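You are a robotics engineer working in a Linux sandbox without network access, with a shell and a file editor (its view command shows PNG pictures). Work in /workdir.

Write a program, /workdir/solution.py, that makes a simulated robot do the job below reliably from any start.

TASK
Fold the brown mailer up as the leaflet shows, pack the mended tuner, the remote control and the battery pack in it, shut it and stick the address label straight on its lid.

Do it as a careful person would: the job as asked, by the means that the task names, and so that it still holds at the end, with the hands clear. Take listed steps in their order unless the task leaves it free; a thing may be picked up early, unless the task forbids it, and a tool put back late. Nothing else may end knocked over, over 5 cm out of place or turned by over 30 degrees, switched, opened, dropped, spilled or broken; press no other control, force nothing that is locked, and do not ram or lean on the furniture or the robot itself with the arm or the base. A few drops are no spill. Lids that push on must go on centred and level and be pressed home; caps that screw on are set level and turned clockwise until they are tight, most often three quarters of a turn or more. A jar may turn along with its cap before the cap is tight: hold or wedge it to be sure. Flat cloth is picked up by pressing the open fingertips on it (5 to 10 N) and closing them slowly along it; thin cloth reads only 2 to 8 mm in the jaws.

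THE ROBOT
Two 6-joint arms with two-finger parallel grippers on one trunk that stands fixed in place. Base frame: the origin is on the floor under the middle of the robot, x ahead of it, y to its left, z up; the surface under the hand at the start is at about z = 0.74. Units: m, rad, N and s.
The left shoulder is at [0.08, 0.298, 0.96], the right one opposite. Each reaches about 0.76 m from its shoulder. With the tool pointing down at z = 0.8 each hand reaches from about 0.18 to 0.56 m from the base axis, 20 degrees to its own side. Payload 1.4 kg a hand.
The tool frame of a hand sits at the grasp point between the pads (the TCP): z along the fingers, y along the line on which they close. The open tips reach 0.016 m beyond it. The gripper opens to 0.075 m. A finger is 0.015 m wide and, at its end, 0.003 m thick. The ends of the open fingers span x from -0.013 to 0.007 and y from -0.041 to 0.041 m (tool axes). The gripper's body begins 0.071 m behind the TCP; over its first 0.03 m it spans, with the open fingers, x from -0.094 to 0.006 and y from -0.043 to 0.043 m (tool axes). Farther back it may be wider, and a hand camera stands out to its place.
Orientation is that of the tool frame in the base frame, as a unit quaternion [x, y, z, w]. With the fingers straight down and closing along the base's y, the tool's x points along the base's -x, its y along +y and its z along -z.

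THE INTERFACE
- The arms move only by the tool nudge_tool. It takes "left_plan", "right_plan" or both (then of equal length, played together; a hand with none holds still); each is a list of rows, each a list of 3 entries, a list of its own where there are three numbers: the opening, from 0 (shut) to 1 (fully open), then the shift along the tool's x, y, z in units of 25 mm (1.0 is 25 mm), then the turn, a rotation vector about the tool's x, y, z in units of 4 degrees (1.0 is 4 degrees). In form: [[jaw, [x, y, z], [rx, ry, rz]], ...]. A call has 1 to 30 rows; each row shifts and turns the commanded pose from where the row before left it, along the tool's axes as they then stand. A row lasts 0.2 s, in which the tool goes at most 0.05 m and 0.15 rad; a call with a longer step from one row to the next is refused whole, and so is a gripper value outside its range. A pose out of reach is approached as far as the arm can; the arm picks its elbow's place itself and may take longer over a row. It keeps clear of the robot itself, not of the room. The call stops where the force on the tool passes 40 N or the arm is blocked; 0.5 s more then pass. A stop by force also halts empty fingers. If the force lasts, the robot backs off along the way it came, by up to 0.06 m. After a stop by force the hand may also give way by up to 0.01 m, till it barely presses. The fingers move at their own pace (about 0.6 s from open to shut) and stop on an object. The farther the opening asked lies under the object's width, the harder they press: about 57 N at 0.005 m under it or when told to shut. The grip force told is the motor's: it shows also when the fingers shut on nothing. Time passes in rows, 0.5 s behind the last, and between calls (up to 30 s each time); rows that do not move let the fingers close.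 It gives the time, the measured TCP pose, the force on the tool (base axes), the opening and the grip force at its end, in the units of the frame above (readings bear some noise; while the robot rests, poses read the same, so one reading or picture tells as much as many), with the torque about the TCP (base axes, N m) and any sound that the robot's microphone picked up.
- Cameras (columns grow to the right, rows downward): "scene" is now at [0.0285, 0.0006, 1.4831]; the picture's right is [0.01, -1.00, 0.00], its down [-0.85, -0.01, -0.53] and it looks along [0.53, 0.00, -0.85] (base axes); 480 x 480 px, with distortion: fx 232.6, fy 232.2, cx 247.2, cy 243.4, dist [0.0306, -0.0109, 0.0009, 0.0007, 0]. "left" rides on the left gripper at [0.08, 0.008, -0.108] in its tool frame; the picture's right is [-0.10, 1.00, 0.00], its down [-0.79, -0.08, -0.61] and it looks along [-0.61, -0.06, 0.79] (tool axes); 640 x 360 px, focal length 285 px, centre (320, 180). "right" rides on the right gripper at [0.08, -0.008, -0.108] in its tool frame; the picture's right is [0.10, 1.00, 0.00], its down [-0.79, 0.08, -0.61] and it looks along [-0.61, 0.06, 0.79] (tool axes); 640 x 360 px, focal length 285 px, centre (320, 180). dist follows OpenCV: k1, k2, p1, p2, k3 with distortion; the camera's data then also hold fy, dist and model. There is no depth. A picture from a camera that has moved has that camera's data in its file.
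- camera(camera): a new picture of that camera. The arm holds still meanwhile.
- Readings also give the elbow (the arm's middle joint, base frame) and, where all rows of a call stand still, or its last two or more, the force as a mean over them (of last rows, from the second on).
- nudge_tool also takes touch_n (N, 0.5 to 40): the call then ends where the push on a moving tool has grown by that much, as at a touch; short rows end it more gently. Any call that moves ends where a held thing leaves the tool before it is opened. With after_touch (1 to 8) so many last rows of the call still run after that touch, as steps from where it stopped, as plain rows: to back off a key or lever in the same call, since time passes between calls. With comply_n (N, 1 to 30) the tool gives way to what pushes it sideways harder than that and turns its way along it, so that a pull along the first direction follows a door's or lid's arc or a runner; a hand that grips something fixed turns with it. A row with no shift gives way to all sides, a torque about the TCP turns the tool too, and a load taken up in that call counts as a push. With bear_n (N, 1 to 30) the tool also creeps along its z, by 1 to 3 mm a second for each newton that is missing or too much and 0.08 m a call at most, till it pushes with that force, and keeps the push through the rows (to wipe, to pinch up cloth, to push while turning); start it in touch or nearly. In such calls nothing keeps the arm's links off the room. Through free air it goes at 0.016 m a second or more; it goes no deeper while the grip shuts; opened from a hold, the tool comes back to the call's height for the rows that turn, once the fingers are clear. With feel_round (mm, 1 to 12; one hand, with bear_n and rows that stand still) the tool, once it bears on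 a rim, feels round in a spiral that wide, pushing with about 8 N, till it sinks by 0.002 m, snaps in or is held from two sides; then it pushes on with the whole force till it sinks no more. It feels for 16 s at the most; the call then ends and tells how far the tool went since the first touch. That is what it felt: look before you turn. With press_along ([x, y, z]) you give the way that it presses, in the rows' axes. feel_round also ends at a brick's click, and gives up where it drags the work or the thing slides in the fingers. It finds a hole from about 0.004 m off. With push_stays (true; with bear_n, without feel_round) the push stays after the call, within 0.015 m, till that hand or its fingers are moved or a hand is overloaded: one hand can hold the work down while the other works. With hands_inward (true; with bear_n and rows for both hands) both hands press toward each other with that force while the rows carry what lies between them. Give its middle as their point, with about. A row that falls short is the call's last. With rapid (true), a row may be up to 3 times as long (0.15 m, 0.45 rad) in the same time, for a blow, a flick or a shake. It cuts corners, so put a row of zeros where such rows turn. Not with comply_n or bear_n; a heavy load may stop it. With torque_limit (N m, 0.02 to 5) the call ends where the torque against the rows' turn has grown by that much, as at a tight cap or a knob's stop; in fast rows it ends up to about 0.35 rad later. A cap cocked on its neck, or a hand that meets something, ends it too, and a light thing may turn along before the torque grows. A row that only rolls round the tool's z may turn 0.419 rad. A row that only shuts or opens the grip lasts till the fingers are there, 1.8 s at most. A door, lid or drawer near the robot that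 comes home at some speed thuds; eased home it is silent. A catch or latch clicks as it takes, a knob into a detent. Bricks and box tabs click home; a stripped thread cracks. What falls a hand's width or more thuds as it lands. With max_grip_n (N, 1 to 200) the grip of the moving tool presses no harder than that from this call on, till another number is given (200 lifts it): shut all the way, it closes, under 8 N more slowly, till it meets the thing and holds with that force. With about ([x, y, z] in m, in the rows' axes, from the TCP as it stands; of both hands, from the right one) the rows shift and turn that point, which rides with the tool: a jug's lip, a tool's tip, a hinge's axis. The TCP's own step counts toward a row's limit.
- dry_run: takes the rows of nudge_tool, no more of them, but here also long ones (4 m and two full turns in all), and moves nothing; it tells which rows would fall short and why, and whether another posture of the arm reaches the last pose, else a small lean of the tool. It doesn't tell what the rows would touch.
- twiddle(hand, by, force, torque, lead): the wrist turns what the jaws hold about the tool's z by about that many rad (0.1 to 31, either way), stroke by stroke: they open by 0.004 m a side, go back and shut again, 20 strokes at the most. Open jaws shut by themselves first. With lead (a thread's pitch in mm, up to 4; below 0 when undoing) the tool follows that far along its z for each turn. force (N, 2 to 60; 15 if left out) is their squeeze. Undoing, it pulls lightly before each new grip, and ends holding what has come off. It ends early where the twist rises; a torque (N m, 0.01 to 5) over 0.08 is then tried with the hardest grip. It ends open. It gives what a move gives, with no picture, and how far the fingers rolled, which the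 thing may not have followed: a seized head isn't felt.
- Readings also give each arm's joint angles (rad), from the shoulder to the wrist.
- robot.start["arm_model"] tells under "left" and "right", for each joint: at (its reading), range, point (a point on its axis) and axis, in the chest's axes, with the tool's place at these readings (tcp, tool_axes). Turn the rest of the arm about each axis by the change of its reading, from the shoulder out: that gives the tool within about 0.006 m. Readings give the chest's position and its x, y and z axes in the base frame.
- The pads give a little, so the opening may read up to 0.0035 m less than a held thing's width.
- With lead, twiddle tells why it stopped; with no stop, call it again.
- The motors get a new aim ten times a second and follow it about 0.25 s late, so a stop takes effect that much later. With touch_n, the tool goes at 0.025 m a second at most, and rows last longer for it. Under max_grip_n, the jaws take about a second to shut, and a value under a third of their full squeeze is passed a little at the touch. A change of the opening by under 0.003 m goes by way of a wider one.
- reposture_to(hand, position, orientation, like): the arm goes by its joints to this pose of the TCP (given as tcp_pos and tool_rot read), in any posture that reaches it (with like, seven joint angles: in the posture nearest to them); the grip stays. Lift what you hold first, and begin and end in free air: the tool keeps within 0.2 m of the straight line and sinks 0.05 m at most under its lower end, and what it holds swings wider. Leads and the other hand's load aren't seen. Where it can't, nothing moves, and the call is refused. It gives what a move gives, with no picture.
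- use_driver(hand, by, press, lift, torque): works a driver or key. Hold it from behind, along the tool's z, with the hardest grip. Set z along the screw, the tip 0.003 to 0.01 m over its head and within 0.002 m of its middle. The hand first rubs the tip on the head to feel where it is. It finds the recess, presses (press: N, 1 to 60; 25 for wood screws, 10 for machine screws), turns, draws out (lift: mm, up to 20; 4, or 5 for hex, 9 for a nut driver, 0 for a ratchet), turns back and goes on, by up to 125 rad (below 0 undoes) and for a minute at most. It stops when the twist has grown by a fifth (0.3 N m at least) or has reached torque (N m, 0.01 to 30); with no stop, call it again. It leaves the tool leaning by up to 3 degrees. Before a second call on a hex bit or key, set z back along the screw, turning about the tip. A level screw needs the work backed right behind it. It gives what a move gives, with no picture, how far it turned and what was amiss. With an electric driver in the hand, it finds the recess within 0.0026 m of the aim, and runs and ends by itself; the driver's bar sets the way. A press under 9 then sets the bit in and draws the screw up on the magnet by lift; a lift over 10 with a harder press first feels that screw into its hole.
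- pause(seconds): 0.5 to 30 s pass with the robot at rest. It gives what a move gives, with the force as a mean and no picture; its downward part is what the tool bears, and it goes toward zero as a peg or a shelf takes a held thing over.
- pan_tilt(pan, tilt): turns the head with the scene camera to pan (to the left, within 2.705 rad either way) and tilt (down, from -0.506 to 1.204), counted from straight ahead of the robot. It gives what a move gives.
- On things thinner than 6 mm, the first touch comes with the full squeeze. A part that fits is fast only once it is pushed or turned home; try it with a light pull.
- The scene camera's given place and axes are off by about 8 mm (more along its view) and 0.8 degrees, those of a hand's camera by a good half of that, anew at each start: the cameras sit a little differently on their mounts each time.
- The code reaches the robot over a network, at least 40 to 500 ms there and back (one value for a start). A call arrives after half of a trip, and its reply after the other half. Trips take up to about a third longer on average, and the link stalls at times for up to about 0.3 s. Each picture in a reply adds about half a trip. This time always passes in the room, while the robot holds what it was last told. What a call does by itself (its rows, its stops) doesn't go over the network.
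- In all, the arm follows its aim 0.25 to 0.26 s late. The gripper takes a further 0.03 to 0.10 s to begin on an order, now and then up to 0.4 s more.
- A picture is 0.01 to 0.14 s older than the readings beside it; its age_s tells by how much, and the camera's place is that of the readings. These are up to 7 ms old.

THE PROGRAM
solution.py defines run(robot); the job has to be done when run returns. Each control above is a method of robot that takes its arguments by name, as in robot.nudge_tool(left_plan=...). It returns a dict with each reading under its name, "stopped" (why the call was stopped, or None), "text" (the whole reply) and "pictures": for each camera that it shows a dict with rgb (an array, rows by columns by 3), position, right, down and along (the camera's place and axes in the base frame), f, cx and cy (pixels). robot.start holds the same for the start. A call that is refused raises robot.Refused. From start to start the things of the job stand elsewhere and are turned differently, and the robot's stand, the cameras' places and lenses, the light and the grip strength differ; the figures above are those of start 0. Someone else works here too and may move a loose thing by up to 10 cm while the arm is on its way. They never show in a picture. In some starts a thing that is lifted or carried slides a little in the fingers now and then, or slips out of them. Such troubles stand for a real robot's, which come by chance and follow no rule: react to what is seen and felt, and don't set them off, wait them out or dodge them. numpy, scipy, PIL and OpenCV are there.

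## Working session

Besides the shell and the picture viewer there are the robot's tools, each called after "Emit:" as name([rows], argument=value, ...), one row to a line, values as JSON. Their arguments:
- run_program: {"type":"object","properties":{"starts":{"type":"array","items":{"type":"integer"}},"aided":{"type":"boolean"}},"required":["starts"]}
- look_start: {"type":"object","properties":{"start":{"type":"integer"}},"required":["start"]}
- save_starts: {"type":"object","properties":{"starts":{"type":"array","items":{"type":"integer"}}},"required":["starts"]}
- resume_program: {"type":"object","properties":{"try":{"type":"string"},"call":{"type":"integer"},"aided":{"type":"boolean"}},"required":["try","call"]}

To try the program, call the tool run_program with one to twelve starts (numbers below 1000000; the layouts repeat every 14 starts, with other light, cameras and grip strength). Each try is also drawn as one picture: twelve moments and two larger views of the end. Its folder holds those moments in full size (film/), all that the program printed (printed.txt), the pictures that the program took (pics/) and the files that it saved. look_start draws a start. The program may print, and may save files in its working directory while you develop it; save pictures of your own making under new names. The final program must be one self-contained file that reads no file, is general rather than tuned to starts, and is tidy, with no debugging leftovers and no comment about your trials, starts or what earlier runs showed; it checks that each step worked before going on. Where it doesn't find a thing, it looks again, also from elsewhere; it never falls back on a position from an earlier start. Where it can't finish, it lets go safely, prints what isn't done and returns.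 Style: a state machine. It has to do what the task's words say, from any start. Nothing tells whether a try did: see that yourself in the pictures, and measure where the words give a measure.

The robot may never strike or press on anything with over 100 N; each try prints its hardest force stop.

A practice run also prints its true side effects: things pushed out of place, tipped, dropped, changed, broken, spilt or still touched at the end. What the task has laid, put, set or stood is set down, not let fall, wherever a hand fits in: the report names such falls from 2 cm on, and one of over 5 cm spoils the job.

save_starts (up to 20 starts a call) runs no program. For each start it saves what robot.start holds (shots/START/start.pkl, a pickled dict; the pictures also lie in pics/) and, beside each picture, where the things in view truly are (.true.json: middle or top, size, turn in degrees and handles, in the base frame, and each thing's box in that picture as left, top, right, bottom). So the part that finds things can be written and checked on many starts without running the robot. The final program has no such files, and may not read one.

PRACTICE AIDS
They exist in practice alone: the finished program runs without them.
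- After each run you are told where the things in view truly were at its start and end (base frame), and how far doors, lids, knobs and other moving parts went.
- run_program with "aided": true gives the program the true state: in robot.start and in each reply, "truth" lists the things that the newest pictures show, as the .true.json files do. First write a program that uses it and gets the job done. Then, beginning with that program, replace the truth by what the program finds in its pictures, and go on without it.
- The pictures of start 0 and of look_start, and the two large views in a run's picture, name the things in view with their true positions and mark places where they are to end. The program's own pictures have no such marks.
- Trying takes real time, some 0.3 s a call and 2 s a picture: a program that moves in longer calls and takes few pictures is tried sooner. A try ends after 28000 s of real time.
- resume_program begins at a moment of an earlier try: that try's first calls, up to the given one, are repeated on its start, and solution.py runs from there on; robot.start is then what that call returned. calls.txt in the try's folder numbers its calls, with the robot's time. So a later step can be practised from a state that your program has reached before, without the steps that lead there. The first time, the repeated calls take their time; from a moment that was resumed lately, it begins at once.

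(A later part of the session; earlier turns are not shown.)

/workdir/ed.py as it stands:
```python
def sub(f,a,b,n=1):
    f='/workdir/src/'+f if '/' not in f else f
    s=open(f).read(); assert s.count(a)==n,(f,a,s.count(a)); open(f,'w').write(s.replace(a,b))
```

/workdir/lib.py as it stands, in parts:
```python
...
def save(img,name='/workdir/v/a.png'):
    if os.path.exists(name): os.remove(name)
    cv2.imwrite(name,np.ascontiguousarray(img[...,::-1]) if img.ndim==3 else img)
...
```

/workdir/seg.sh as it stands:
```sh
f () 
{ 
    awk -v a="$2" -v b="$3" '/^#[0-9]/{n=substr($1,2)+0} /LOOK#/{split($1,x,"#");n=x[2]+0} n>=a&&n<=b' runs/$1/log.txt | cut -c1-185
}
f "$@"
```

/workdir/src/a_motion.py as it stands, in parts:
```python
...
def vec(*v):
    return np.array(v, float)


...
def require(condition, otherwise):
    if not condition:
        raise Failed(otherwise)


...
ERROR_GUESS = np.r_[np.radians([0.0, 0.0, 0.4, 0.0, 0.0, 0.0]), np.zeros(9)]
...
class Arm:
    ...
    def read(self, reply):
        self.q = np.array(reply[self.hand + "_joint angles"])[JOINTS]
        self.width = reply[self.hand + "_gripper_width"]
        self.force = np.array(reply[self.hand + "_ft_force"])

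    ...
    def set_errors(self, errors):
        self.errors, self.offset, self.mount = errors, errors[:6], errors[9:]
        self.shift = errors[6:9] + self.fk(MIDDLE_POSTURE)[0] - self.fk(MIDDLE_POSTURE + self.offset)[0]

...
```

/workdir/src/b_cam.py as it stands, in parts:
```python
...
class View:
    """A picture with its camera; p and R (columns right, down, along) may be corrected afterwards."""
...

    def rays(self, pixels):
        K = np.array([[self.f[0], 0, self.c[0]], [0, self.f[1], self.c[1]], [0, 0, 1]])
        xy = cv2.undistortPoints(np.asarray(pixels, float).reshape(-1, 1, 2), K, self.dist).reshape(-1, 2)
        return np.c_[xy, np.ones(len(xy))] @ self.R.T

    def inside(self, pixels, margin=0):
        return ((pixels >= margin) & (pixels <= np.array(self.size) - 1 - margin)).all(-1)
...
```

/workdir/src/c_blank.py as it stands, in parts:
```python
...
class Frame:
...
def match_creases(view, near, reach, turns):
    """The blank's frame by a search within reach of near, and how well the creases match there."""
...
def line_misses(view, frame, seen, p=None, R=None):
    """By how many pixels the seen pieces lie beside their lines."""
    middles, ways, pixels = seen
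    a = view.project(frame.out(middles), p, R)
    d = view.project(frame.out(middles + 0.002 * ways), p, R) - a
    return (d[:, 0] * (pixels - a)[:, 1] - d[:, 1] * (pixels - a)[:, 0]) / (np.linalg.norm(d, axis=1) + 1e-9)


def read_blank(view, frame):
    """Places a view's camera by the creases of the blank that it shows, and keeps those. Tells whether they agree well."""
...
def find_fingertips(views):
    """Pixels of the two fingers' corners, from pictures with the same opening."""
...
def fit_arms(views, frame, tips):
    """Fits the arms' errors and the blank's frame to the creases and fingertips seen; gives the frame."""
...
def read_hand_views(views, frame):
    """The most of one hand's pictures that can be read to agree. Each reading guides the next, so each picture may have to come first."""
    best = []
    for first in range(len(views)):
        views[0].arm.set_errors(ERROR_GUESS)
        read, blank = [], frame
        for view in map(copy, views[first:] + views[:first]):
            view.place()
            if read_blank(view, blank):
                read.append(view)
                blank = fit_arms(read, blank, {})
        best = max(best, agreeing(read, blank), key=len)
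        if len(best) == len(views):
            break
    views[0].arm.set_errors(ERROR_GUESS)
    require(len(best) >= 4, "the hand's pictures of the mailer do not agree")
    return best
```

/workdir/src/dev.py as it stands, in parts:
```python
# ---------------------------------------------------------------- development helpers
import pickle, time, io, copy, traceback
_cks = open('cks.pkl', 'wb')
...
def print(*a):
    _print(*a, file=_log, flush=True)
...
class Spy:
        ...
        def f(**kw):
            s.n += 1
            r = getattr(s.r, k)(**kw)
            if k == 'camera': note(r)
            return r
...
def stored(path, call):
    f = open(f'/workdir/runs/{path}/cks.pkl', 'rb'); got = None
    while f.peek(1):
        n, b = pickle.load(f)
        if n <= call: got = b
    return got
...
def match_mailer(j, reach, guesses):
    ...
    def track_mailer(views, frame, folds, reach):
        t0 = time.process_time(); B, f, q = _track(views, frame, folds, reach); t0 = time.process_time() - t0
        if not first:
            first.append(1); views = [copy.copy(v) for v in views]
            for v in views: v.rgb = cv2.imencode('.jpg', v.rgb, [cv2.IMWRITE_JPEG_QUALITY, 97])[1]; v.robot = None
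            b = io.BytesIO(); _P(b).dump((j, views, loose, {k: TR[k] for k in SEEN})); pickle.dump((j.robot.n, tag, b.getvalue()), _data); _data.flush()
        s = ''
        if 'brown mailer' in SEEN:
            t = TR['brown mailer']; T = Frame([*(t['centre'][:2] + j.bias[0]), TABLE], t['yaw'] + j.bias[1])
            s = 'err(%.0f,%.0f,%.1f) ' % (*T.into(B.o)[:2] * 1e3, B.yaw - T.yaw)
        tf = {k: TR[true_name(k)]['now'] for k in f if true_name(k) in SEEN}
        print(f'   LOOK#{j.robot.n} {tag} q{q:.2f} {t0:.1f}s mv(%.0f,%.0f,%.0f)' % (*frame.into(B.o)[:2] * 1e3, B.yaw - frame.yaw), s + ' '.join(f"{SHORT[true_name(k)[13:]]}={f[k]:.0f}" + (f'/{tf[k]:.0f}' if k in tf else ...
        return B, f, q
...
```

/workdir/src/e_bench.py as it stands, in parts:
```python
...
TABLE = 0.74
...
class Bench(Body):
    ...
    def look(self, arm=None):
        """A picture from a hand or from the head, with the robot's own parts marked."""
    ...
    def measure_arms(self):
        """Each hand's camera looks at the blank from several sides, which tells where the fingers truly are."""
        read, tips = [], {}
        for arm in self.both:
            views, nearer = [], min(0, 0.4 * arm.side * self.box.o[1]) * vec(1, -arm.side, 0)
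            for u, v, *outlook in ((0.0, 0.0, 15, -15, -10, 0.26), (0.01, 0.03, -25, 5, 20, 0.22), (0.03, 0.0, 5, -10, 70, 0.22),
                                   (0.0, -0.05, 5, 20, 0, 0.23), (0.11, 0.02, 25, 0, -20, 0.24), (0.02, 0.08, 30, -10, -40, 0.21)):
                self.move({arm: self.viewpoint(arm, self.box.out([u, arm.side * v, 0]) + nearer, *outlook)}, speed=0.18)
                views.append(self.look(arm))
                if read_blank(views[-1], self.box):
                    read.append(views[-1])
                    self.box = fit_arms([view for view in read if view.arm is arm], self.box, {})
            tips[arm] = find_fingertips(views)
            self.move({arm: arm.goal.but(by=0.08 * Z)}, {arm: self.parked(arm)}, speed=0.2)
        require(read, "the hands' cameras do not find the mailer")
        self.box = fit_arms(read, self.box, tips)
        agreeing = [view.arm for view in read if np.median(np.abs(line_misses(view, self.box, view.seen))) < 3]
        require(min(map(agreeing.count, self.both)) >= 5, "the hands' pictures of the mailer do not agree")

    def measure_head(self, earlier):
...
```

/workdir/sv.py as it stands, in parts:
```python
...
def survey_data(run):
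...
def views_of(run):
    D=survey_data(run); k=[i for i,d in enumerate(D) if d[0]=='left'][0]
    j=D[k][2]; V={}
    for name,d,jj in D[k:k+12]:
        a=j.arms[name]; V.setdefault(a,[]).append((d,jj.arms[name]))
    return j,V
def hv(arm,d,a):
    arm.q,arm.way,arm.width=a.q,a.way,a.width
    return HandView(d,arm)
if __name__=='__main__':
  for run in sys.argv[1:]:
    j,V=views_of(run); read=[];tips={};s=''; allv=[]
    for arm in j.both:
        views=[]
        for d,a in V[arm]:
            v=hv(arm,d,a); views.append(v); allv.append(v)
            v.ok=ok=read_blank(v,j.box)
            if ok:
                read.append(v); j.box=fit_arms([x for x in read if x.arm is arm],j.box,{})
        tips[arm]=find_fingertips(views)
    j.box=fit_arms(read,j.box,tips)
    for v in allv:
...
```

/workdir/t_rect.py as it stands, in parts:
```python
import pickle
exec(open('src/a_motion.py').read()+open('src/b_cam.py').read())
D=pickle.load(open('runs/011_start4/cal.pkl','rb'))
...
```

```bash
cd /workdir && cat > /tmp/e.py <<'E'
import sys; sys.path.insert(0,'/workdir')
from ed import sub
sub('b_cam.py','''    def rays(self, pixels):
        K = np.array([[self.f[0], 0, self.c[0]], [0, self.f[1], self.c[1]], [0, 0, 1]])
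        xy = cv2.undistortPoints(np.asarray(pixels, float).reshape(-1, 1, 2), K, self.dist).reshape(-1, 2)
        return np.c_[xy, np.ones(len(xy))] @ self.R.T

''','')
sub('dev.py','import pickle, time, io, copy, traceback','import pickle, time, io, traceback')
sub('dev.py','copy.copy(v)','copy(v)')
sub('e_bench.py','''        read, tips = [], {}
        for arm in self.both:
            views, nearer = [], min(0, 0.4 * arm.side * self.box.o[1]) * vec(1, -arm.side, 0)
''','''        views = {arm: [] for arm in self.both}
        for arm in self.both:
            nearer = min(0, 0.4 * arm.side * self.box.o[1]) * vec(1, -arm.side, 0) + 0.01 * self.failures["survey"] * X
''')
sub('e_bench.py','''                views.append(self.look(arm))
                if read_blank(views[-1], self.box):
                    read.append(views[-1])
                    self.box = fit_arms([view for view in read if view.arm is arm], self.box, {})
            tips[arm] = find_fingertips(views)
''','''                views[arm].append(self.look(arm))
''')
sub('e_bench.py','''        require(read, "the hands' cameras do not find the mailer")
        self.box = fit_arms(read, self.box, tips)
        agreeing = [view.arm for view in read if np.median(np.abs(line_misses(view, self.box, view.seen))) < 3]
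        require(min(map(agreeing.count, self.both)) >= 5, "the hands' pictures of the mailer do not agree")
''','''        read = [view for arm in self.both for view in read_hand_views(views[arm], self.box)]
        self.box = fit_arms(read, self.box, {arm: find_fingertips(views[arm]) for arm in self.both})
        require(len(agreeing(read, self.box)) >= max(9, len(read) - 1), "the two hands' pictures of the mailer do not agree")
''')
sub('c_blank.py','''        views[0].arm.set_errors(ERROR_GUESS)
        read, blank''','''        arm.set_errors(ERROR_GUESS)
        read, blank''')
sub('c_blank.py','''    best = []
    for first''','''    best, arm = [], views[0].arm
    for first''')
sub('c_blank.py','''    views[0].arm.set_errors(ERROR_GUESS)
    require(len(best) >= 4, "the hand's pictures of the mailer do not agree")
''','''    require(len(best) >= 4, f"the {arm.hand} hand's pictures of the mailer do not agree")
    fit_arms(best, frame, {})
''')
E
python3 /tmp/e.py; python3 - <<'E'
s=open('/workdir/sv.py').read()
a=s.index("if __name__"); 
s=s[:a]+'''if __name__=='__main__':
  for run in sys.argv[1:]:
    run=os.path.basename(run)
    j,V=views_of(run); t0=time.process_time()
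    if os.environ.get('TILT'):
        rng=np.random.default_rng(int(os.environ['TILT'])+int(run.split('start')[1])); lib.ERROR_GUESS[3:6]=np.radians(rng.uniform(-5,5,3))
    views={arm:[hv(arm,d,a) for d,a in V[arm]] for arm in j.both}
    try: read=[v for arm in j.both for v in read_hand_views(views[arm],j.box)]
    except Failed as e: print(run,e); continue
    j.box=fit_arms(read,j.box,{arm:find_fingertips(views[arm]) for arm in j.both})
    print(run,len(read),sum(len(v.seen[0]) for v in read),min(len(v.seen[0]) for v in read),'%.1f'%max(np.median(np.abs(line_misses(v,j.box,v.seen))) for v in read),*[np.degrees(a.offset[3:]).round(1) for a in j.both],f'{time.process_time()-t0:.0f}s')
'''
open('/workdir/sv.py','w').write(s)
E
(python3 sv.py runs/105_start* > /tmp/a.txt & SUBS='SLOT = 0.0045=>SLOT = 0.0095' python3 sv.py runs/105_start* > /tmp/b.txt; wait); cat /tmp/a.txt /tmp/b.txt
```

```text
105_start56 12 422 27 4.2 [-0.4  0.8 -0.1] [-3.9  1.   1.4] 8s
105_start57 12 429 21 1.7 [3.5 0.6 0.5] [ 4.7 -1.5  0.3] 9s
105_start58 12 439 28 1.7 [-1.   1.6  0.2] [ 1.1  0.8 -0.8] 9s
105_start59 12 411 22 1.7 [ 1.4  0.8 -1.1] [ 1.  -0.4 -2.5] 8s
105_start61 12 414 23 1.9 [-3.1  0.9 -1.4] [-0.4  0.5  3.9] 8s
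105_start62 12 449 28 2.2 [-1.1 -2.2  3.7] [-4.8  1.2 -0.9] 8s
105_start63 12 451 31 1.3 [ 5.3 -0.8  4.2] [ 1.3  2.6 -1.6] 8s
105_start64 12 381 24 1.4 [-0.2  1.2 -1.3] [ 2.6 -0.4  6. ] 9s
105_start65 11 413 29 1.2 [-1.3  0.7 -0.7] [ 0.8 -0.2 -0.6] 24s
105_start66 12 411 26 1.9 [ 1.   1.3 -2.5] [ 2.4 -0.3 -1.3] 8s
105_start68 12 447 30 3.4 [-3.1 -1.4 -3.3] [1.3 4.2 0.4] 12s
105_start69 12 424 29 1.4 [ 0.1  1.1 -0.5] [ 0.5  0.9 -1.7] 8s
105_start56 12 423 27 4.6 [-0.4  0.8 -0.1] [-3.9  1.   1.3] 9s
105_start57 12 430 21 1.5 [3.5 0.6 0.5] [ 4.7 -1.5  0.3] 9s
105_start58 12 440 28 1.7 [-1.2  1.6  0.2] [ 1.   0.8 -0.8] 8s
105_start59 12 411 22 1.5 [ 1.4  0.7 -1.1] [ 1.  -0.4 -2.5] 8s
105_start61 12 420 23 2.0 [-3.2  1.  -1.4] [-0.4  0.4  3.8] 9s
105_start62 12 453 28 2.1 [-1.2 -2.2  3.7] [-4.8  1.2 -0.9] 8s
105_start63 12 451 31 1.4 [ 5.3 -0.8  4.3] [ 1.3  2.6 -1.6] 9s
105_start64 12 383 24 1.4 [-0.1  1.2 -1.3] [ 2.6 -0.4  6. ] 8s
105_start65 11 413 29 1.1 [-1.3  0.7 -0.7] [ 0.8 -0.2 -0.6] 25s
105_start66 12 410 26 1.9 [ 0.8  1.4 -2.5] [ 2.4 -0.3 -1.3] 7s
105_start68 12 449 30 3.4 [-3.1 -1.4 -3.3] [1.3 4.2 0.4] 11s
105_start69 12 424 29 1.5 [ 0.2  1.2 -0.5] [ 0.5  0.8 -1.7] 8s
```

```bash
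cd /workdir && cat > /tmp/t.py <<'E'
import sys; sys.path.insert(0,'/workdir')
from sv import *
D=survey_data('105_start57')
print(D[1][2].box.o,D[1][2].box.yaw)
v=View(D[0][1]); F,q=match_creases(v, Frame([0.35, 0, TABLE], 0), 0.2, np.arange(-50, 51, 2)); print(F.o,F.yaw,q)
p=v.p.copy(); print(read_blank(v,F),len(v.seen[0]),v.p-p)
v2=View(D[0][1]); G,q=match_creases(v2, Frame([0.36, 0.023, TABLE], -20), 0.02, np.arange(-4, 5, 1)); print(G.o,G.yaw,q)
print(read_blank(v2,G),len(v2.seen[0]))
im=cv2.resize(v.rgb,None,fx=4,fy=4,interpolation=cv2.INTER_CUBIC)
for p in v.seen[2]: cv2.circle(im,tuple(int(x*4+2) for x in p),2,(0,255,0),-1)
save(im[500:1400,500:1500])
E
python3 /tmp/t.py
```

```text
[0.3734 0.0468 0.74  ] -20
[0.3734 0.0468 0.74  ] -20 0.57602495
True 79 [0.0002 0.0014 0.001 ]
[0.367  0.0247 0.74  ] -20 0.2737393
True 79
```

View /workdir/v/a.png

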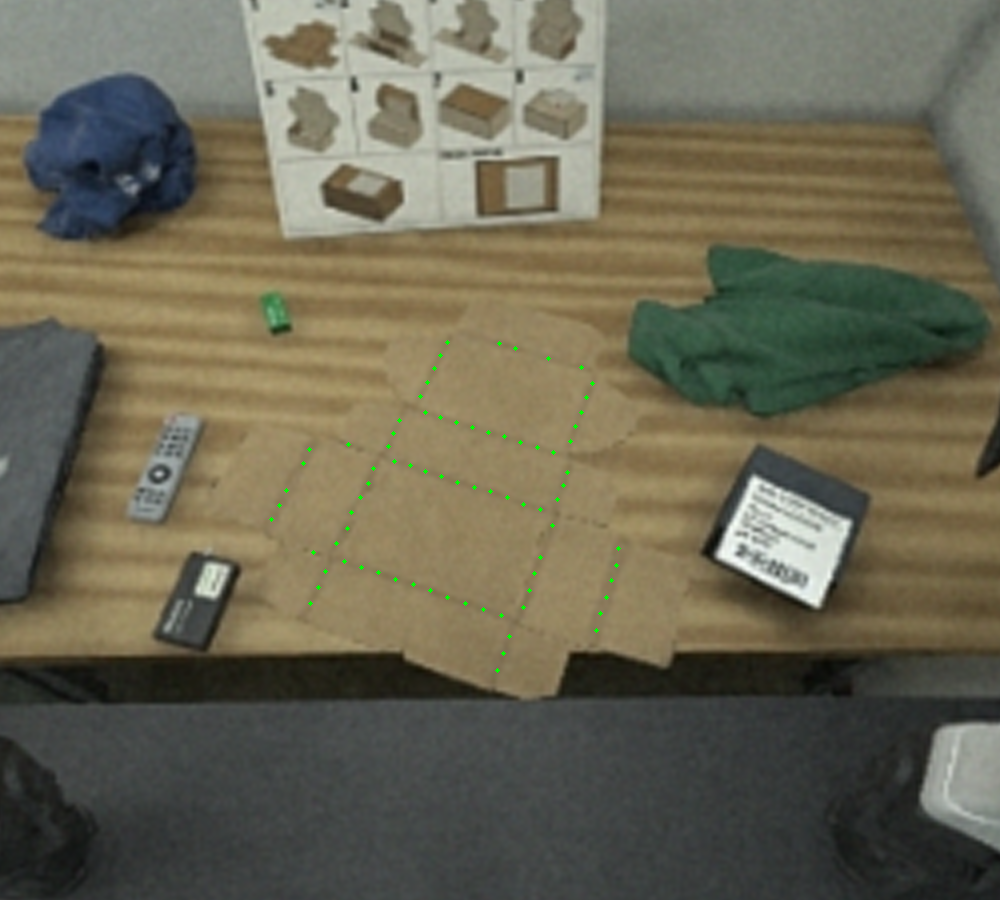

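```bash
cd /workdir && python3 - <<'E'
from ed import sub
sub('e_bench.py','>= max(9, len(read) - 1)','>= 8')
E
cat src/i_goods.py src/j_lid.py
```

```text
# ---------------------------------------------------------------- making room and packing

Berth = namedtuple("Berth", "u v lean nudge")  # where a thing is let down, the hand's lean, and how far it is then slid along u
BERTHS = {TUNER: Berth(0.029, 0.025, -15, 0), BATTERY: Berth(0.029, -0.06, -15, 0), REMOTE: Berth(-0.031, 0, 9, 0.008)}
PITCHES = sorted(range(-30, 46, 5), key=lambda pitch: abs(pitch - 19))
BLANK_ZONES = (((-0.15, -0.175), (0.34, 0.175)), ((-0.078, -0.267), (0.078, 0.267)))
FOLDING_ZONE = ((-0.12, -0.3), (0.19, 0.275))
TRAY_ZONE = ((-0.12, -0.3), (0.26, 0.21))
HANDY_PLACE = Frame([0.48, 0.33, TABLE], 0)  # for the left hand
PACKING_SPACE = ((-0.058, -0.088), (0.07, 0.088))  # what the lid's flaps leave free


def in_zone(frame, zone, points):
    local = frame.into(points)[..., :2]
    return ((local > zone[0]) & (local < zone[1])).all(-1)


def footprint(thing, frame, ends=0.0, sides=0.0):
    """Points all over a thing's base, with margins."""
    return frame.out(np.mgrid[-1:1:7j, -1:1:5j, 0:1].reshape(3, -1).T * [thing.length / 2 + ends, thing.width / 2 + sides, 0])


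def gripped_width(thing, turn):
    return thing.length if turn % 180 else thing.width


def round_thing(thing, frame, turn, pitch):
    """The open fingers on both sides of a thing."""
    return Pose(frame.o + (0.004 + 0.006 * abs(sind(pitch))) * Z, ori(frame.yaw + turn, pitch), min(JAW_MAX, gripped_width(thing, turn) + 0.026))


def before(pose):
    """The pose from which the hand's camera sees what the fingers are about to take."""
    return pose.but(pose.R @ vec(0.01, 0, -0.07) + 0.015 * Z, JAW_MAX)


def at_berth(thing, box, pitch):
    u, v, lean, _ = BERTHS[thing]
    z = CARD + 0.004 + 0.006 * sind(pitch) + thing.width / 2 * abs(sind(lean))
    return Pose(box.out([u, v, z]), box.R @ rot(Y, lean) @ ori(-90, pitch))


class Goods(Sides):
    def __init__(self, robot):
        super().__init__(robot)
        self.goods = dict.fromkeys(BERTHS)  # where each one lies that is not yet packed
        self.carried, self.trail = None, []  # what the left hand has taken, and the poses by which it has come since

    def map_table(self, view):
        """Keeps the places on the table's level where there is no room: all but wood, card and the goods."""
        points = grid_round(Frame([0.5, 0, TABLE], 0), 0.65, 0.005)
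        taken = view.warp(points, colour_layers(view)["solid"]) >= 0
        for thing, frame in self.goods.items():
            taken &= outside_by(frame, thing, points) > 0.02
        self.taken = points[ndimage.binary_opening(taken, iterations=2)]

    def choose_places(self):
        """The mailer is folded as far to the right as the things there allow."""
        x, y, _ = self.taken.T
        side = np.clip(y[(x > 0.3) & (x < 0.52) & (y < self.box.o[1])].max(initial=-1) + 0.285, -0.05, 0.12)
        depth = x[(x > 0.5) & (np.abs(y - side) < 0.1)].min(initial=1) - 0.345
        self.flat_place = Frame([min(np.clip(self.box.o[0], 0.33, 0.36), max(depth, 0.3)), side, TABLE], 0)
        self.fold_place = Frame([0.448, side, TABLE], 25 * side - 1)
        self.wall_place, self.side_place = Frame([0.44, side, TABLE], -13), Frame([0.44, side, TABLE], -4)
        self.second_place = Frame([0.435, min(side + 0.08, 0.17), TABLE], 0)
        self.closing_place = Frame([0.425, max(side - 0.05, 0), TABLE], 60 * max(side - 0.05, 0))
        packing, labelling = vec(0.42, max(side - 0.07, -0.05), TABLE), vec(0.45, max(side - 0.12, -0.06), TABLE)
        self.packing_place = Frame(packing, self.left.bearing(packing) + 83)
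        self.labelling_place = Frame(labelling, self.right.bearing(labelling) - 10)

    def seek(self, thing, arm, level, view=None):
        """A thing's frame as the head sees it or, failing that, as a hand sees it from several places."""
        frame, match = find_thing(view or self.look(), thing, Frame([0.5, arm.side * 0.2, level], 0), 0.42)
        for x, y in (frame.o[:2], (0.33, 0), (0.62, 0), (0.45, arm.side * 0.45)):
            if match > thing.sure:
                break
            clear = arm.side * self.box.o[1] + 0.33 - 0.4 * max(0, x - 0.44)
            spot = vec(np.clip(x, 0.25, 0.75), arm.side * np.clip(arm.side * y, clear, 0.45), level)
            self.move({arm: self.viewpoint(arm, spot, 0, -15, 0, 0.3)}, speed=0.18)
            frame, match = find_thing(self.look(arm), thing, Frame(spot, 0), 0.25)
        require(match > thing.sure, f"the {thing.name} is not to be seen")
        return frame

    # -- planning

    def grasps(self, thing, frame, turns=(0, 180), pitches=PITCHES):
        """The turns and pitches with which the left hand reaches a thing."""
        for pitch in pitches:
            for turn in turns:
                pose = round_thing(thing, frame, turn, pitch)
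                facing = abs(wrap(frame.yaw + turn - self.left.bearing(frame.o))) < 100
                if facing and gripped_width(thing, turn) < 0.06 and self.left.reaches(pose) and self.left.reaches(pose.but(0.05 * Z)):
                    yield turn, pitch

    def packing_pitches(self, thing, box):
        """For each pitch with which a thing may be taken, the one with which it is laid into the mailer."""
        poses = {pitch: at_berth(thing, box, pitch) for pitch in PITCHES if 10 <= pitch <= 35}
        possible = [pitch for pitch, pose in poses.items() if self.left.reaches(pose) and self.left.reaches(pose.but(0.09 * Z))]
        nearest = {pitch: min(possible, key=lambda other: abs(other - pitch), default=25) for pitch in PITCHES}
        return {pitch: other for pitch, other in nearest.items() if thing.length * abs(sind(other - pitch)) < 0.012}

    def free_spots(self, thing, zones):
        """Frames on the table where a thing can wait and be taken again, the handiest first."""
        room = KDTree(np.vstack([self.taken] + [footprint(other, frame) for other, frame in self.goods.items() if other is not thing]))
        spots = []
        for point in grid_round(HANDY_PLACE, 0.22, 0.01).reshape(-1, 3):
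            if room.query(point)[0] < 0.025 or any(in_zone(*zone, point) for zone in zones):
                continue
            for turn in (0, -20, 20, -45, 45):
                frame = Frame(point, self.left.bearing(point) + turn)
                gap = room.query(footprint(thing, frame, 0.0, 0.01))[0].min()
                if gap > 0.01 and not any(in_zone(*zone, footprint(thing, frame, 0.002, 0.002)).any() for zone in zones):
                    spots.append((abs(point[0] - 0.5) + 0.002 * abs(turn) - 6 * min(gap, 0.03), frame))
        return [frame for _, frame in sorted(spots, key=lambda spot: spot[0])]

    def plan_parking(self, thing, grasps, zones):
        """One of the grasps of a thing, a spot outside some zones where it can be taken for packing, and the pose that sets it down there; or None."""
        pitches = list(self.packing_pitches(thing, self.packing_place))
        spots = self.free_spots(thing, zones)
        for handy in (True, False):
            for spot in spots[:40] + spots[40::1 + len(spots) // 80]:
                grasp = next((grasp for turn, pitch in grasps for grasp in self.grasps(thing, spot, (turn, turn + 180), [pitch])), None)
                if grasp and (not handy or any(self.grasps(thing, spot, pitches=pitches))):
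                    return next(one for one in grasps if one[1] == grasp[1] and (one[0] - grasp[0]) % 180 == 0), spot, round_thing(thing, spot, *grasp)
        return None

    # -- handling

    def pick_up(self, thing, turn, pitch):
        """Takes a thing if it still lies where it was seen; tells whether it did."""
        left, expected = self.left, self.goods[thing]
        self.move({left: before(round_thing(thing, expected, turn, pitch))}, speed=0.18)
        frame, match = find_thing(self.look(left), thing, expected, 0.12)
        if match > thing.sure and np.linalg.norm(frame.o - expected.o) < 0.025 and abs(frame.yaw - expected.yaw) < 15:
            pose, width = round_thing(thing, frame, turn, pitch), gripped_width(thing, turn)
            self.move({left: pose.but(0.035 * Z)}, {left: pose.but(0.02 * Z)}, speed=0.08)
            self.move({left: pose}, speed=0.025)
            self.grip([left], 0.0)
            if holds(left, (width - 0.007, width + 0.005)):
                self.carried, self.trail = thing, [pose]
                self.carry(pose.but(0.06 * Z), speed=0.1)
                return True
            self.grip([left], pose.jaw)
            self.let_up(left, 0.06)
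        self.seek_again(thing)
        return False

    def seek_again(self, thing):
        self.move({self.left: self.parked(self.left)}, speed=0.2)
        self.goods[thing] = self.seek(thing, self.left, TABLE)

    def carry(self, *poses, speed=0.15):
        self.move(*[{self.left: pose.but(jaw=0.0)} for pose in poses], speed=speed)
        self.trail += poses
        require(self.left.width > 0.01, f"the {self.carried.name} slipped from the fingers")

    def set_down(self, pose, above, nudge=(0, 0, 0)):
        left = self.left
        self.carry(above)
        self.carry(pose.toward(above, 0.15), speed=0.08)
        self.move({left: pose.but(jaw=0.0)}, {left: pose.but(nudge, 0.0)}, speed=0.025)
        self.grip([left], left.width + 0.007)
        self.carried = None
        self.move({left: above.but(nudge, left.goal.jaw)}, speed=0.1)

    def take_back(self):
        """The left hand goes back the way it came, and lays down what it may still hold."""
        first, above, *rest = self.trail
        try:
            self.carry(*rest[::-1], above, speed=0.1)
            self.set_down(first, above)
        finally:
            self.carried = None

    def shove(self, pose, by, height=0.06):
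        """The shut fingers press on a thing and drag it along."""
        left = self.left
        self.move({left: pose.but(height * Z)}, speed=0.18)
        self.hold_down(left, pose, 3)
        self.move({left: pose.but(by, push=unit(by) - 3 * Z)}, speed=0.05)
        self.let_up(left, height)

    def draw_near(self, thing):
        """A thing that lies where the hand cannot take it is dragged by its near end."""
        left, frame = self.left, self.goods[thing]
        by = 0.12 * unit(HANDY_PLACE.o - frame.o)
        end = max(footprint(thing, frame, -0.015, -thing.width / 2), key=by.dot) + thing.height * Z
        pose = next(filter(left.reaches, [Pose(end, ori(left.bearing(end) - 10, pitch, 90)) for pitch in (*PITCHES, 50, 55, 60)]), None)
        require(pose, f"the {thing.name} is out of reach")
        self.shove(pose, by)
        self.seek_again(thing)

    def move_aside(self, thing, zones):
        """Tries to lay a thing down outside some zones; tells whether there was a way to try."""
        grasps = list(self.grasps(thing, self.goods[thing], (0, 180, 90, 270)))
        plan = grasps and self.plan_parking(thing, grasps, zones)
        if plan:
            grasp, spot, pose = plan
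            if self.pick_up(thing, *grasp):
                self.set_down(pose, pose.but(0.06 * Z))
                self.goods[thing] = spot
        return bool(plan)

    def make_room(self):
        """Goods that lie where the blank is slid or the hands work low are moved aside."""
        zones = [(self.box.toward(self.flat_place, share), zone) for share in np.linspace(0, 1, 5) for zone in BLANK_ZONES]
        zones.append((Frame(self.fold_place.o, 0), FOLDING_ZONE))
        for thing in (REMOTE, TUNER, BATTERY):
            if any(in_zone(*zone, footprint(thing, self.goods[thing])).any() for zone in zones) and self.move_aside(thing, zones):
                return "make_room"
        return "square_blank"

    def carry_tray(self, goal):
        """The right hand slides the open mailer to a frame by its side wall."""
        right = self.right
        for _ in range(3):
            if self.lies_at(goal, 0.015, 5):
                return
            self.take_wall(right)
            self.move(self.by_wall(right, up=0.002))
            self.slide([right], goal)
            self.catch_up([right])
            self.leave_wall(right)
            self.locate(within=0.2)
        require(self.lies_at(goal, 0.025, 8), "the mailer could not be slid into place")

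    def leave_tray(self):
        self.move({self.right: self.at((-0.04, -0.22, 0.13), ori(0, 38), 0.04)}, {self.right: self.parked(self.right)}, speed=0.2)

    def turn_tray(self):
        """The mailer is turned so that the left hand reaches in beside the upright lid."""
        self.move({self.left: self.at((-0.04, 0.22, 0.13), ori(0, 38), 0.04)}, {self.left: self.parked(self.left)}, speed=0.2)
        self.carry_tray(self.packing_place)
        self.leave_tray()
        return "pack"

    def way_in(self):
        """Poses by which the left hand gets round the lid's wing."""
        return [self.at((0.1, 0.31, 0.1), ori(-60, 5), JAW_MAX), self.at((-0.01, 0.25, 0.125), ori(-80, 5), JAW_MAX)]

    def pack(self):
        left = self.left
        self.move({left: self.parked(left)}, speed=0.2)
        thing = next(iter(self.goods), None)
        if thing is None:
            return "bend_lid_wings"
        self.goods[thing] = self.seek(thing, left, TABLE)
        pitches = self.packing_pitches(thing, self.box)
        grasp = next(self.grasps(thing, self.goods[thing], pitches=list(pitches)), None)
        if grasp is None:
            if not self.move_aside(thing, [(self.box, TRAY_ZONE)]):
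                self.draw_near(thing)
        elif self.pick_up(thing, *grasp):
            self.carry(*self.way_in())
            self.locate()
            berth, pose, along = BERTHS[thing], at_berth(thing, self.box, pitches[grasp[1]]), self.box.R[:, 0]
            self.set_down(pose, pose.but(0.105 * Z - 0.5 * berth.u * along), berth.nudge * along)
            self.goods[thing] = Frame(pose.p, self.box.yaw - 90)
            return "check_inside"
        return "pack"

    def find_inside(self, thing):
        """A thing's frame on the mailer's floor as the left hand sees it, or None."""
        left = self.left
        self.move({left: self.viewpoint(left, self.box.out((-0.01, -0.06, 0)), -7, -15, 0, 0.3)})
        view = self.look(left)
        frame, match = find_thing(view, thing, Frame(self.box.out(CARD * Z), self.box.yaw - 90), 0.08)
        shown = view.warp(footprint(thing, frame, -0.005, -0.005)[None] + thing.height * Z, colour_layers(view)[thing.colour]).mean()
        return frame if match > thing.sure - 0.5 and shown > 0.1 else None

    def reach_in(self):
        """What has slipped from the fingers may lie in the mailer."""
        self.move(*[{self.left: pose} for pose in self.way_in()], speed=0.2)
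        return "check_inside"

    def check_inside(self):
        """A thing that lies in the mailer is packed, once it has been dragged out of the flaps' way."""
        thing = next(iter(self.goods))
        frame = self.find_inside(thing)
        if frame or in_zone(self.box, PACKING_SPACE, self.goods[thing].o):
            del self.goods[thing]
        for _ in range(2):
            if not frame or in_zone(self.box, PACKING_SPACE, footprint(thing, frame)).all():
                break
            outline, top = [self.box.into(footprint(thing, frame, inset, inset))[:, :2] for inset in (0, -0.013)]
            ways = np.clip(outline, *PACKING_SPACE) - outline
            worst = np.linalg.norm(ways, axis=1).argmax()
            u, v = np.clip(top[worst], (-0.045, -0.065), (0.04, 0.07))
            self.shove(self.at((u, v, CARD + thing.height), rot(Y, -350 * u) @ ori(-90, 20 - 150 * v)),
                       self.box.R @ vec(*ways[worst] + 0.008 * unit(ways[worst]), 0), 0.09)
            frame = self.find_inside(thing)
        self.move(*[{self.left: pose} for pose in self.way_in()[::-1]], speed=0.2)
        return "pack"


# ---------------------------------------------------------------- shutting the lid

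SHUT = {"back": 88.5, "lid": 93, "tuck": 86, LEFT_WING: 90, RIGHT_WING: 90}


class Lid(Goods):
    def by_tuck(self, deg, jaw=0.0, out=0.0, down=0.0):
        """The left hand's pinch on its end of the tuck flap."""
        pose = self.on("tuck", {**self.folds, "tuck": max(deg, 0)}, (0.292 + out * sind(30), 0.064 + out * cosd(30), CARD / 2), ori(-120, 90, -90), jaw)
        return {self.left: pose.but(push=-down * Z)}

    def cup(self, arm, lid, v, ahead=0.036, behind=0.0, inward=0.0, closing=0.0):
        """The fingers round the lid's side edge, one behind the lid and one ahead of it, against the wing."""
        s = arm.side
        return self.on("lid", {"back": self.folds["back"], "lid": lid}, (0.212, s * v, (ahead - behind) / 2),
                       ori(-s * 106, 90, -s * 90), ahead + behind, (0, -s * inward, closing))

    def bend_lid_wings(self):
        """Each hand takes its wing; one holds the lid while the other bends its wing far in."""
        left, right = self.both

        def wing(arm, deg, jaw=0.0, out=0.0, down=0.0):
            return {arm: self.by_wing(arm, self.folds["back"], self.folds["lid"], deg, 45, jaw, -down * Z, out, 0.216)}

        def as_they_stand(jaw, out=0.0):
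            return {**wing(left, self.folds[LEFT_WING], jaw, out), **wing(right, self.folds[RIGHT_WING], jaw, out)}

        if self.folds[RIGHT_WING] < 35:
            self.move({right: self.at((-0.04, -0.22, 0.13), ori(0, 38), 0.04)}, speed=0.2)
            self.carry_tray(self.closing_place)
        self.move({arm: self.at((-0.01, arm.side * 0.23, 0.16), ori(-arm.side * 60, 45), 0.05) for arm in self.both}, speed=0.2)
        if min(self.folds[panel] for panel in WINGS) < 52:
            self.move(as_they_stand(0.05, 0.06), speed=0.15)
            self.locate("lid", *WINGS)
            self.move(as_they_stand(0.05, 0.05), as_they_stand(0.05), speed=0.08)
            self.grip(self.both, 0.0, 60, rest=5)
            require(all(holds(arm, ONE_CARD) for arm in self.both), "a wing is not between the fingers")
            self.folds.update(back=88, lid=6)
            self.box = Frame(self.closing_place.o + 0.022 * X, self.closing_place.yaw)
            self.move(*[{**wing(left, deg, down=2), **wing(right, 20, down=2)} for deg in (35, 70, 95, 125)], speed=0.06)
            self.move(*[wing(left, deg, down=2) for deg in (95, 66)], *[wing(right, deg, down=2) for deg in (45, 70, 95, 125)], speed=0.06)
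            self.folds.update(dict.fromkeys(WINGS, 62))
            self.move(wing(right, 95), as_they_stand(0.0), speed=0.08)
            self.grip(self.both, 0.03, rest=4)
            self.move(as_they_stand(0.03, 0.06))
            self.folds.update(back=86, lid=0)
        return "bend_tuck"

    def bend_tuck(self):
        left, right = self.both
        self.move({**self.by_tuck(self.folds["tuck"], 0.05, 0.07), right: self.cup(right, self.folds["lid"], 0.17)})
        self.locate("lid", "tuck", *WINGS)
        require(min(self.folds[panel] for panel in WINGS) > 45, "the lid's wings do not stay bent")
        if self.folds["tuck"] < 28:
            self.move(self.by_tuck(self.folds["tuck"], 0.05, 0.05), self.by_tuck(self.folds["tuck"], 0.05), speed=0.08)
            self.grip([left], 0.0, 60, rest=5)
            require(holds(left, ONE_CARD), "the tuck flap is not between the fingers")
            self.folds.update(back=88, lid=3)
            self.move(*[self.by_tuck(deg, down=3) for deg in np.linspace(self.folds["tuck"], 88, 5)], speed=0.06)
            self.move(self.by_tuck(65, down=1), self.by_tuck(42), speed=0.08)
            self.grip([left], 0.03, rest=4)
            self.move(self.by_tuck(42, 0.03, 0.08))
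            self.folds.update(back=86, lid=0, tuck=38)
        return "lower_lid"

    def lower_lid(self):
        """Both hands push the wings in and lower the lid till the wings are between the side walls; the right one then clamps its wing to the lid."""
        left, right = self.both

        def cups(lid, v, **more):
            return {arm: self.cup(arm, lid, v, **more) for arm in self.both}

        self.move(cups(self.folds["lid"], 0.165, behind=0.03))
        self.locate("lid", "tuck")
        require(self.folds["tuck"] > 22, "the tuck flap does not stay bent")
        lid = self.folds["lid"]
        self.move(cups(lid, 0.13, behind=0.03))
        self.move(cups(lid, 0.1, behind=0.03, inward=1), cups(lid, 0.082, behind=0.02, inward=2), cups(lid + 2, 0.07, behind=0.002, inward=3), speed=0.04)
        self.folds["back"] = 89
        self.move(*[cups(deg, 0.069, inward=3, closing=1.4) for deg in np.linspace(min(lid + 10, 50), 50, 4)], speed=0.04)
        self.move({right: self.cup(right, 50, 0.066, 0.004, -0.004, 3, 1.4)}, speed=0.02, rest=4, max_grip_n=60)
        require(holds(right, (0.004, 0.012)), "the lid and its wing are not between the fingers")
        self.box = Frame(self.box.out((-0.012, 0, 0)), self.box.yaw)
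        self.move({left: self.cup(left, 50, 0.1), right: self.cup(right, 50, 0.066, 0.004, -0.004).but(push=-1.5 * Z)}, {left: self.cup(left, 50, 0.15)}, speed=0.05)
        self.folds.update({"lid": 50, LEFT_WING: 86, RIGHT_WING: 172})
        return "tuck_in"

    def tuck_in(self):
        """The left fingers, astride the lid's front crease, fold the flap under and lead it in behind the front wall."""
        left, right = self.both

        def ridge(lid, tuck, on_flap, on_lid, load=0.0, flap_gap=0.0, lid_gap=0.0, down=0.0):
            folds = {"back": 90, "lid": lid, "tuck": tuck}
            a, b = folded("tuck", folds, (0.262 + on_flap, -0.02, -0.001 - flap_gap)), folded("lid", folds, (0.262 - on_lid, -0.02, -0.002 - lid_gap))
            force, span = load * 0.2 / on_flap * placement("tuck", folds)[0][:, 2], b - a
            R = rot(Y, -np.degrees(np.arctan2(span[2], span[0]))) @ ori(-90, 35)
            return {left: self.at((a + b) / 2, R, np.linalg.norm(span), force - down * Z),
                    right: self.cup(right, lid, 0.066, 0.004, -0.004).but(push=-self.box.R @ force * (1, 1, 0.6) - 1.5 * Z)}

        self.move({left: self.at((-0.02, 0.15, 0.18), ori(-90, 60), 0.06)}, speed=0.15)
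        self.locate("lid", LEFT_WING)
        require(self.folds["lid"] > 35 and self.folds[LEFT_WING] > 72, "the lid's wings are not between the side walls")
        self.folds["back"] = 89
        self.move(ridge(50, 38, 0.048, 0.015, 0, 0.02, 0.02), speed=0.15)
        self.move(ridge(50, 38, 0.048, 0.015, lid_gap=0.008), speed=0.05)
        self.move(ridge(50, 60, 0.048, 0.02, 0.5, lid_gap=0.008), ridge(50, 80, 0.046, 0.025, 0.9, lid_gap=0.008), speed=0.04)
        self.move(ridge(52, 100, 0.042, 0.032, 1.0), ridge(55, 120, 0.038, 0.035, 0.4), speed=0.04)
        self.move(ridge(68, 112, 0.038, 0.035, down=2), speed=0.04)
        self.move({right: self.cup(right, 68, 0.068, 0.016)}, rest=3)
        self.move({right: self.cup(right, 68, 0.14, 0.016)}, speed=0.06)
        self.move({left: ridge(69, 96, 0.03, 0.035)[left].but(jaw=0.058, push=-3 * Z)}, rest=3, max_grip_n=200)
        self.folds.update({"lid": 69, "tuck": 95, RIGHT_WING: 90})
        return "press_lid"

    def on_lid(self, deg, down=0.0, above=0.0):
        return {self.left: self.at(folded("lid", {"back": 90, "lid": deg}, (0.227, 0, -0.003)) + above * Z, ori(-90, 35), 0.06, -down * Z, 1)}

    def press_lid(self):
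        self.move(self.on_lid(80, 3), self.on_lid(90, 4), self.on_lid(90, 9), speed=0.03)
        self.move(self.on_lid(90), self.on_lid(90, above=0.03), speed=0.04)
        self.move({arm: self.at((-0.04, arm.side * 0.12, 0.16), ori(-arm.side * 50, 25), JAW_MAX) for arm in self.both})
        self.match_mailer({"back": 6, "lid": 18}, [self.folds | SHUT, self.folds | SHUT | {"lid": 60, "tuck": 58}])
        require(self.is_shut(), "the lid does not stay shut")
        return "finish_lid"

    def is_shut(self):
        return self.folds["back"] + self.folds["lid"] > 174

    def finish_lid(self):
        self.fast |= SHUT
        return "turn_parcel"

    def return_to_lid(self):
        self.move(self.on_lid(self.folds["lid"], above=0.05), speed=0.18)
        self.move(self.on_lid(self.folds["lid"]), speed=0.04)
        return "press_lid"

    def lift_lid(self):
        """A lid that has come down with its flap outside is lifted by the flap."""
        def under_flap(lid, v, gap):
            return {self.left: self.at(folded("tuck", {**self.folds, "lid": lid}, (0.305, v, CARD + gap)), ori(-90, 70))}

        lid = self.folds["lid"]
        self.move(under_flap(lid, 0.15, 0.012))
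        self.move(under_flap(lid, 0.06, 0.012), under_flap(lid, 0.06, 0.003), under_flap(35, 0.06, 0.003), speed=0.05)
        self.move(under_flap(42, 0.16, 0.012))
        self.folds["lid"] = 44
        return "assess"
```

```bash
cd /workdir && sed -n '/def roll_side/,$p' src/h_sides.py; bash seg.sh 105_start68 0 900 2>/dev/null | grep -E "latch_side|finish_side" | cut -c1-190 | head -50
```

```text
    def roll_side(self):
        """One finger leads the inner wall over and down; the other one backs the outer wall, and the two close on them."""
        arm, self.clicks = self.rolling_hand, 0
        s = arm.side

        def lead(outer, over, radius, lean, force):
            turn, shift = placement(("inner", s), rolled(s, outer, over))
            return {arm: self.at(turn @ vec(-0.016, s * (0.1833 + radius), -0.002) + shift, sideways(s, lean, 24), 0.06, force * turn[:, 2], -s)}

        def span(over, below, radius):
            inside = folded(("inner", s), rolled(s, 90, over), (-0.01, s * (0.1833 + radius), -CARD / 2))
            outside = folded(("outer", s), rolled(s, 90, over), (-0.01, s * (0.1766 - below), 0))
            gap = outside - inside
            lean = np.degrees(np.arctan2(-gap[2], s * gap[1]))
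            return {arm: self.at((inside + outside) / 2, sideways(s, lean, 22), np.linalg.norm(gap), -2 * Z)}

        self.move(lead(52, 0, 0.035, 72, 0), speed=0.06, rest=2)
        self.locate(("outer", s))
        self.move(lead(70, 0, 0.036, 72, 1), lead(90, 0, 0.036, 72, 2), lead(90, 35, 0.038, 68, 3), lead(90, 70, 0.042, 45, 3), speed=0.05)
        self.folds.update({("outer", s): 90, ("top", s): 60, ("inner", s): max(12, self.folds["inner", s])})
        self.locate(("top", s))
        self.move(span(95, 0.022, 0.045), span(120, 0.026, 0.048), speed=0.04, max_grip_n=40)
        self.move(span(150, 0.035, 0.048), span(180, 0.045, 0.045), speed=0.04)
        self.grip([arm], 0.0, 40)
        require(holds(arm, THREE_CARDS), "the inner wall did not come down against the ears")
        self.folds.update({("top", s): 90, ("inner", s): 90})
        return "latch_side"

    def retake_side(self):
        self.take_wall(self.rolling_hand)
        return "latch_side"

    def latch_side(self):
        """The palm presses the rolled side down till its tabs click into the floor, at last with the other hand off, so that the walls can settle."""
        arm = self.rolling_hand

        def clicks_under(force):
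            self.move(self.astride(arm, 0.013, force, u=-0.028), speed=0.04)
            self.grip([arm], 0.0, 40)
            self.grip([arm], 0.013, rest=4)
            return self.clicks >= 2

        self.grip([arm], 0.011)
        self.locate()
        self.move(self.astride(arm, 0.011, up=0.02, u=-0.028), speed=0.05)
        self.move(self.astride(arm, 0.011, u=-0.028), self.astride(arm, 0.011, 6, u=-0.028), speed=0.025)
        latched = any(clicks_under(force) for force in (11, 14))
        self.leave_wall(self.other(arm))
        require(latched or any(clicks_under(force) for force in (14, 17, 20, 22, 22)), "the side's tabs did not click home")
        self.move(self.astride(arm, 0.013, u=-0.028, up=0.004), speed=0.05)
        self.leave_wall(arm)
        return "finish_side"

    def finish_side(self):
        arm = self.rolling_hand
        self.fast |= {"front": 85} | {(name, arm.side): 90 for name in ("front ear", "back ear", "outer", "top", "inner")}
        return "change_sides" if arm is self.left else "turn_tray"

    def change_sides(self):
        """The left hand holds the mailer by its finished side."""
        left = self.left
        self.take_wall(left)
        self.move(self.by_wall(left, up=0.002))
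        self.slide([left], self.second_place)
        self.move(self.by_wall(left, down=12))
        self.locate(("front ear", -1), ("back ear", -1))
        return "raise_side"

    def take_wall(self, arm):
        def above(share):
            return {arm: self.by_wall(arm, 0.045)[arm].but(share * self.box.R @ vec(-0.02, 0, 0.075))}

        self.move(above(1), speed=0.18)
        self.locate()
        self.move(above(0.8), self.by_wall(arm, 0.03), speed=0.08)
        self.grip([arm], 0.0)
        require(holds(arm, THREE_CARDS), "the side wall is not between the fingers")

    def leave_wall(self, arm):
        self.let_go([arm], 0.04)
        self.move({arm: arm.goal.but(self.box.R @ vec(-0.025, 0, 0.085))}, speed=0.08)
## latch_side call 256 t 428 13:19:13
#257 latch_side+10: (434,-59)y-12  | le(0,-2,1)F(3,-1,0)w11.1
   LOOK#261 latch_side+11 q0.40 0.4s mv(2,-3,0) err(3,-2,0.6) 
#262 latch_side+12: (434,-59)y-12 lt=59 li=119 | le(-10,3,-8)F(3,-1,2)w11.1
#263 latch_side+13: (436,-60)y-13 lt=66 li=112 | le(-14,0,6)F(-5,0,17)w11.3
#279 latch_side+17: (437,-61)y-14 lt=81 li=98 | le(0,-1,7)F(3,-2,0)w12.7
## finish_side call 282 t 474 13:20:15
## latch_side call 348 t 564 13:22:50
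#349 latch_side+10: (423,37)y-1 ri=106 | re(-1,-1,11)F(-1,2,5)w12.4
   LOOK#353 latch_side+11 q0.51 0.3s mv(-3,-3,0) err(-2,-2,-0.4) 
#357 latch_side+12: (424,35)y-1 ri=109 | re(-7,-1,6)F(0,0,1)w10.8
#358 latch_side+13: (426,35)y0  | re(-10,1,5)F(-5,-1,19)w11.1
#365 latch_side+17: (426,35)y0  | re(-1,1,5)F(2,1,0)w12.7
## finish_side call 368 t 598 13:23:40
```

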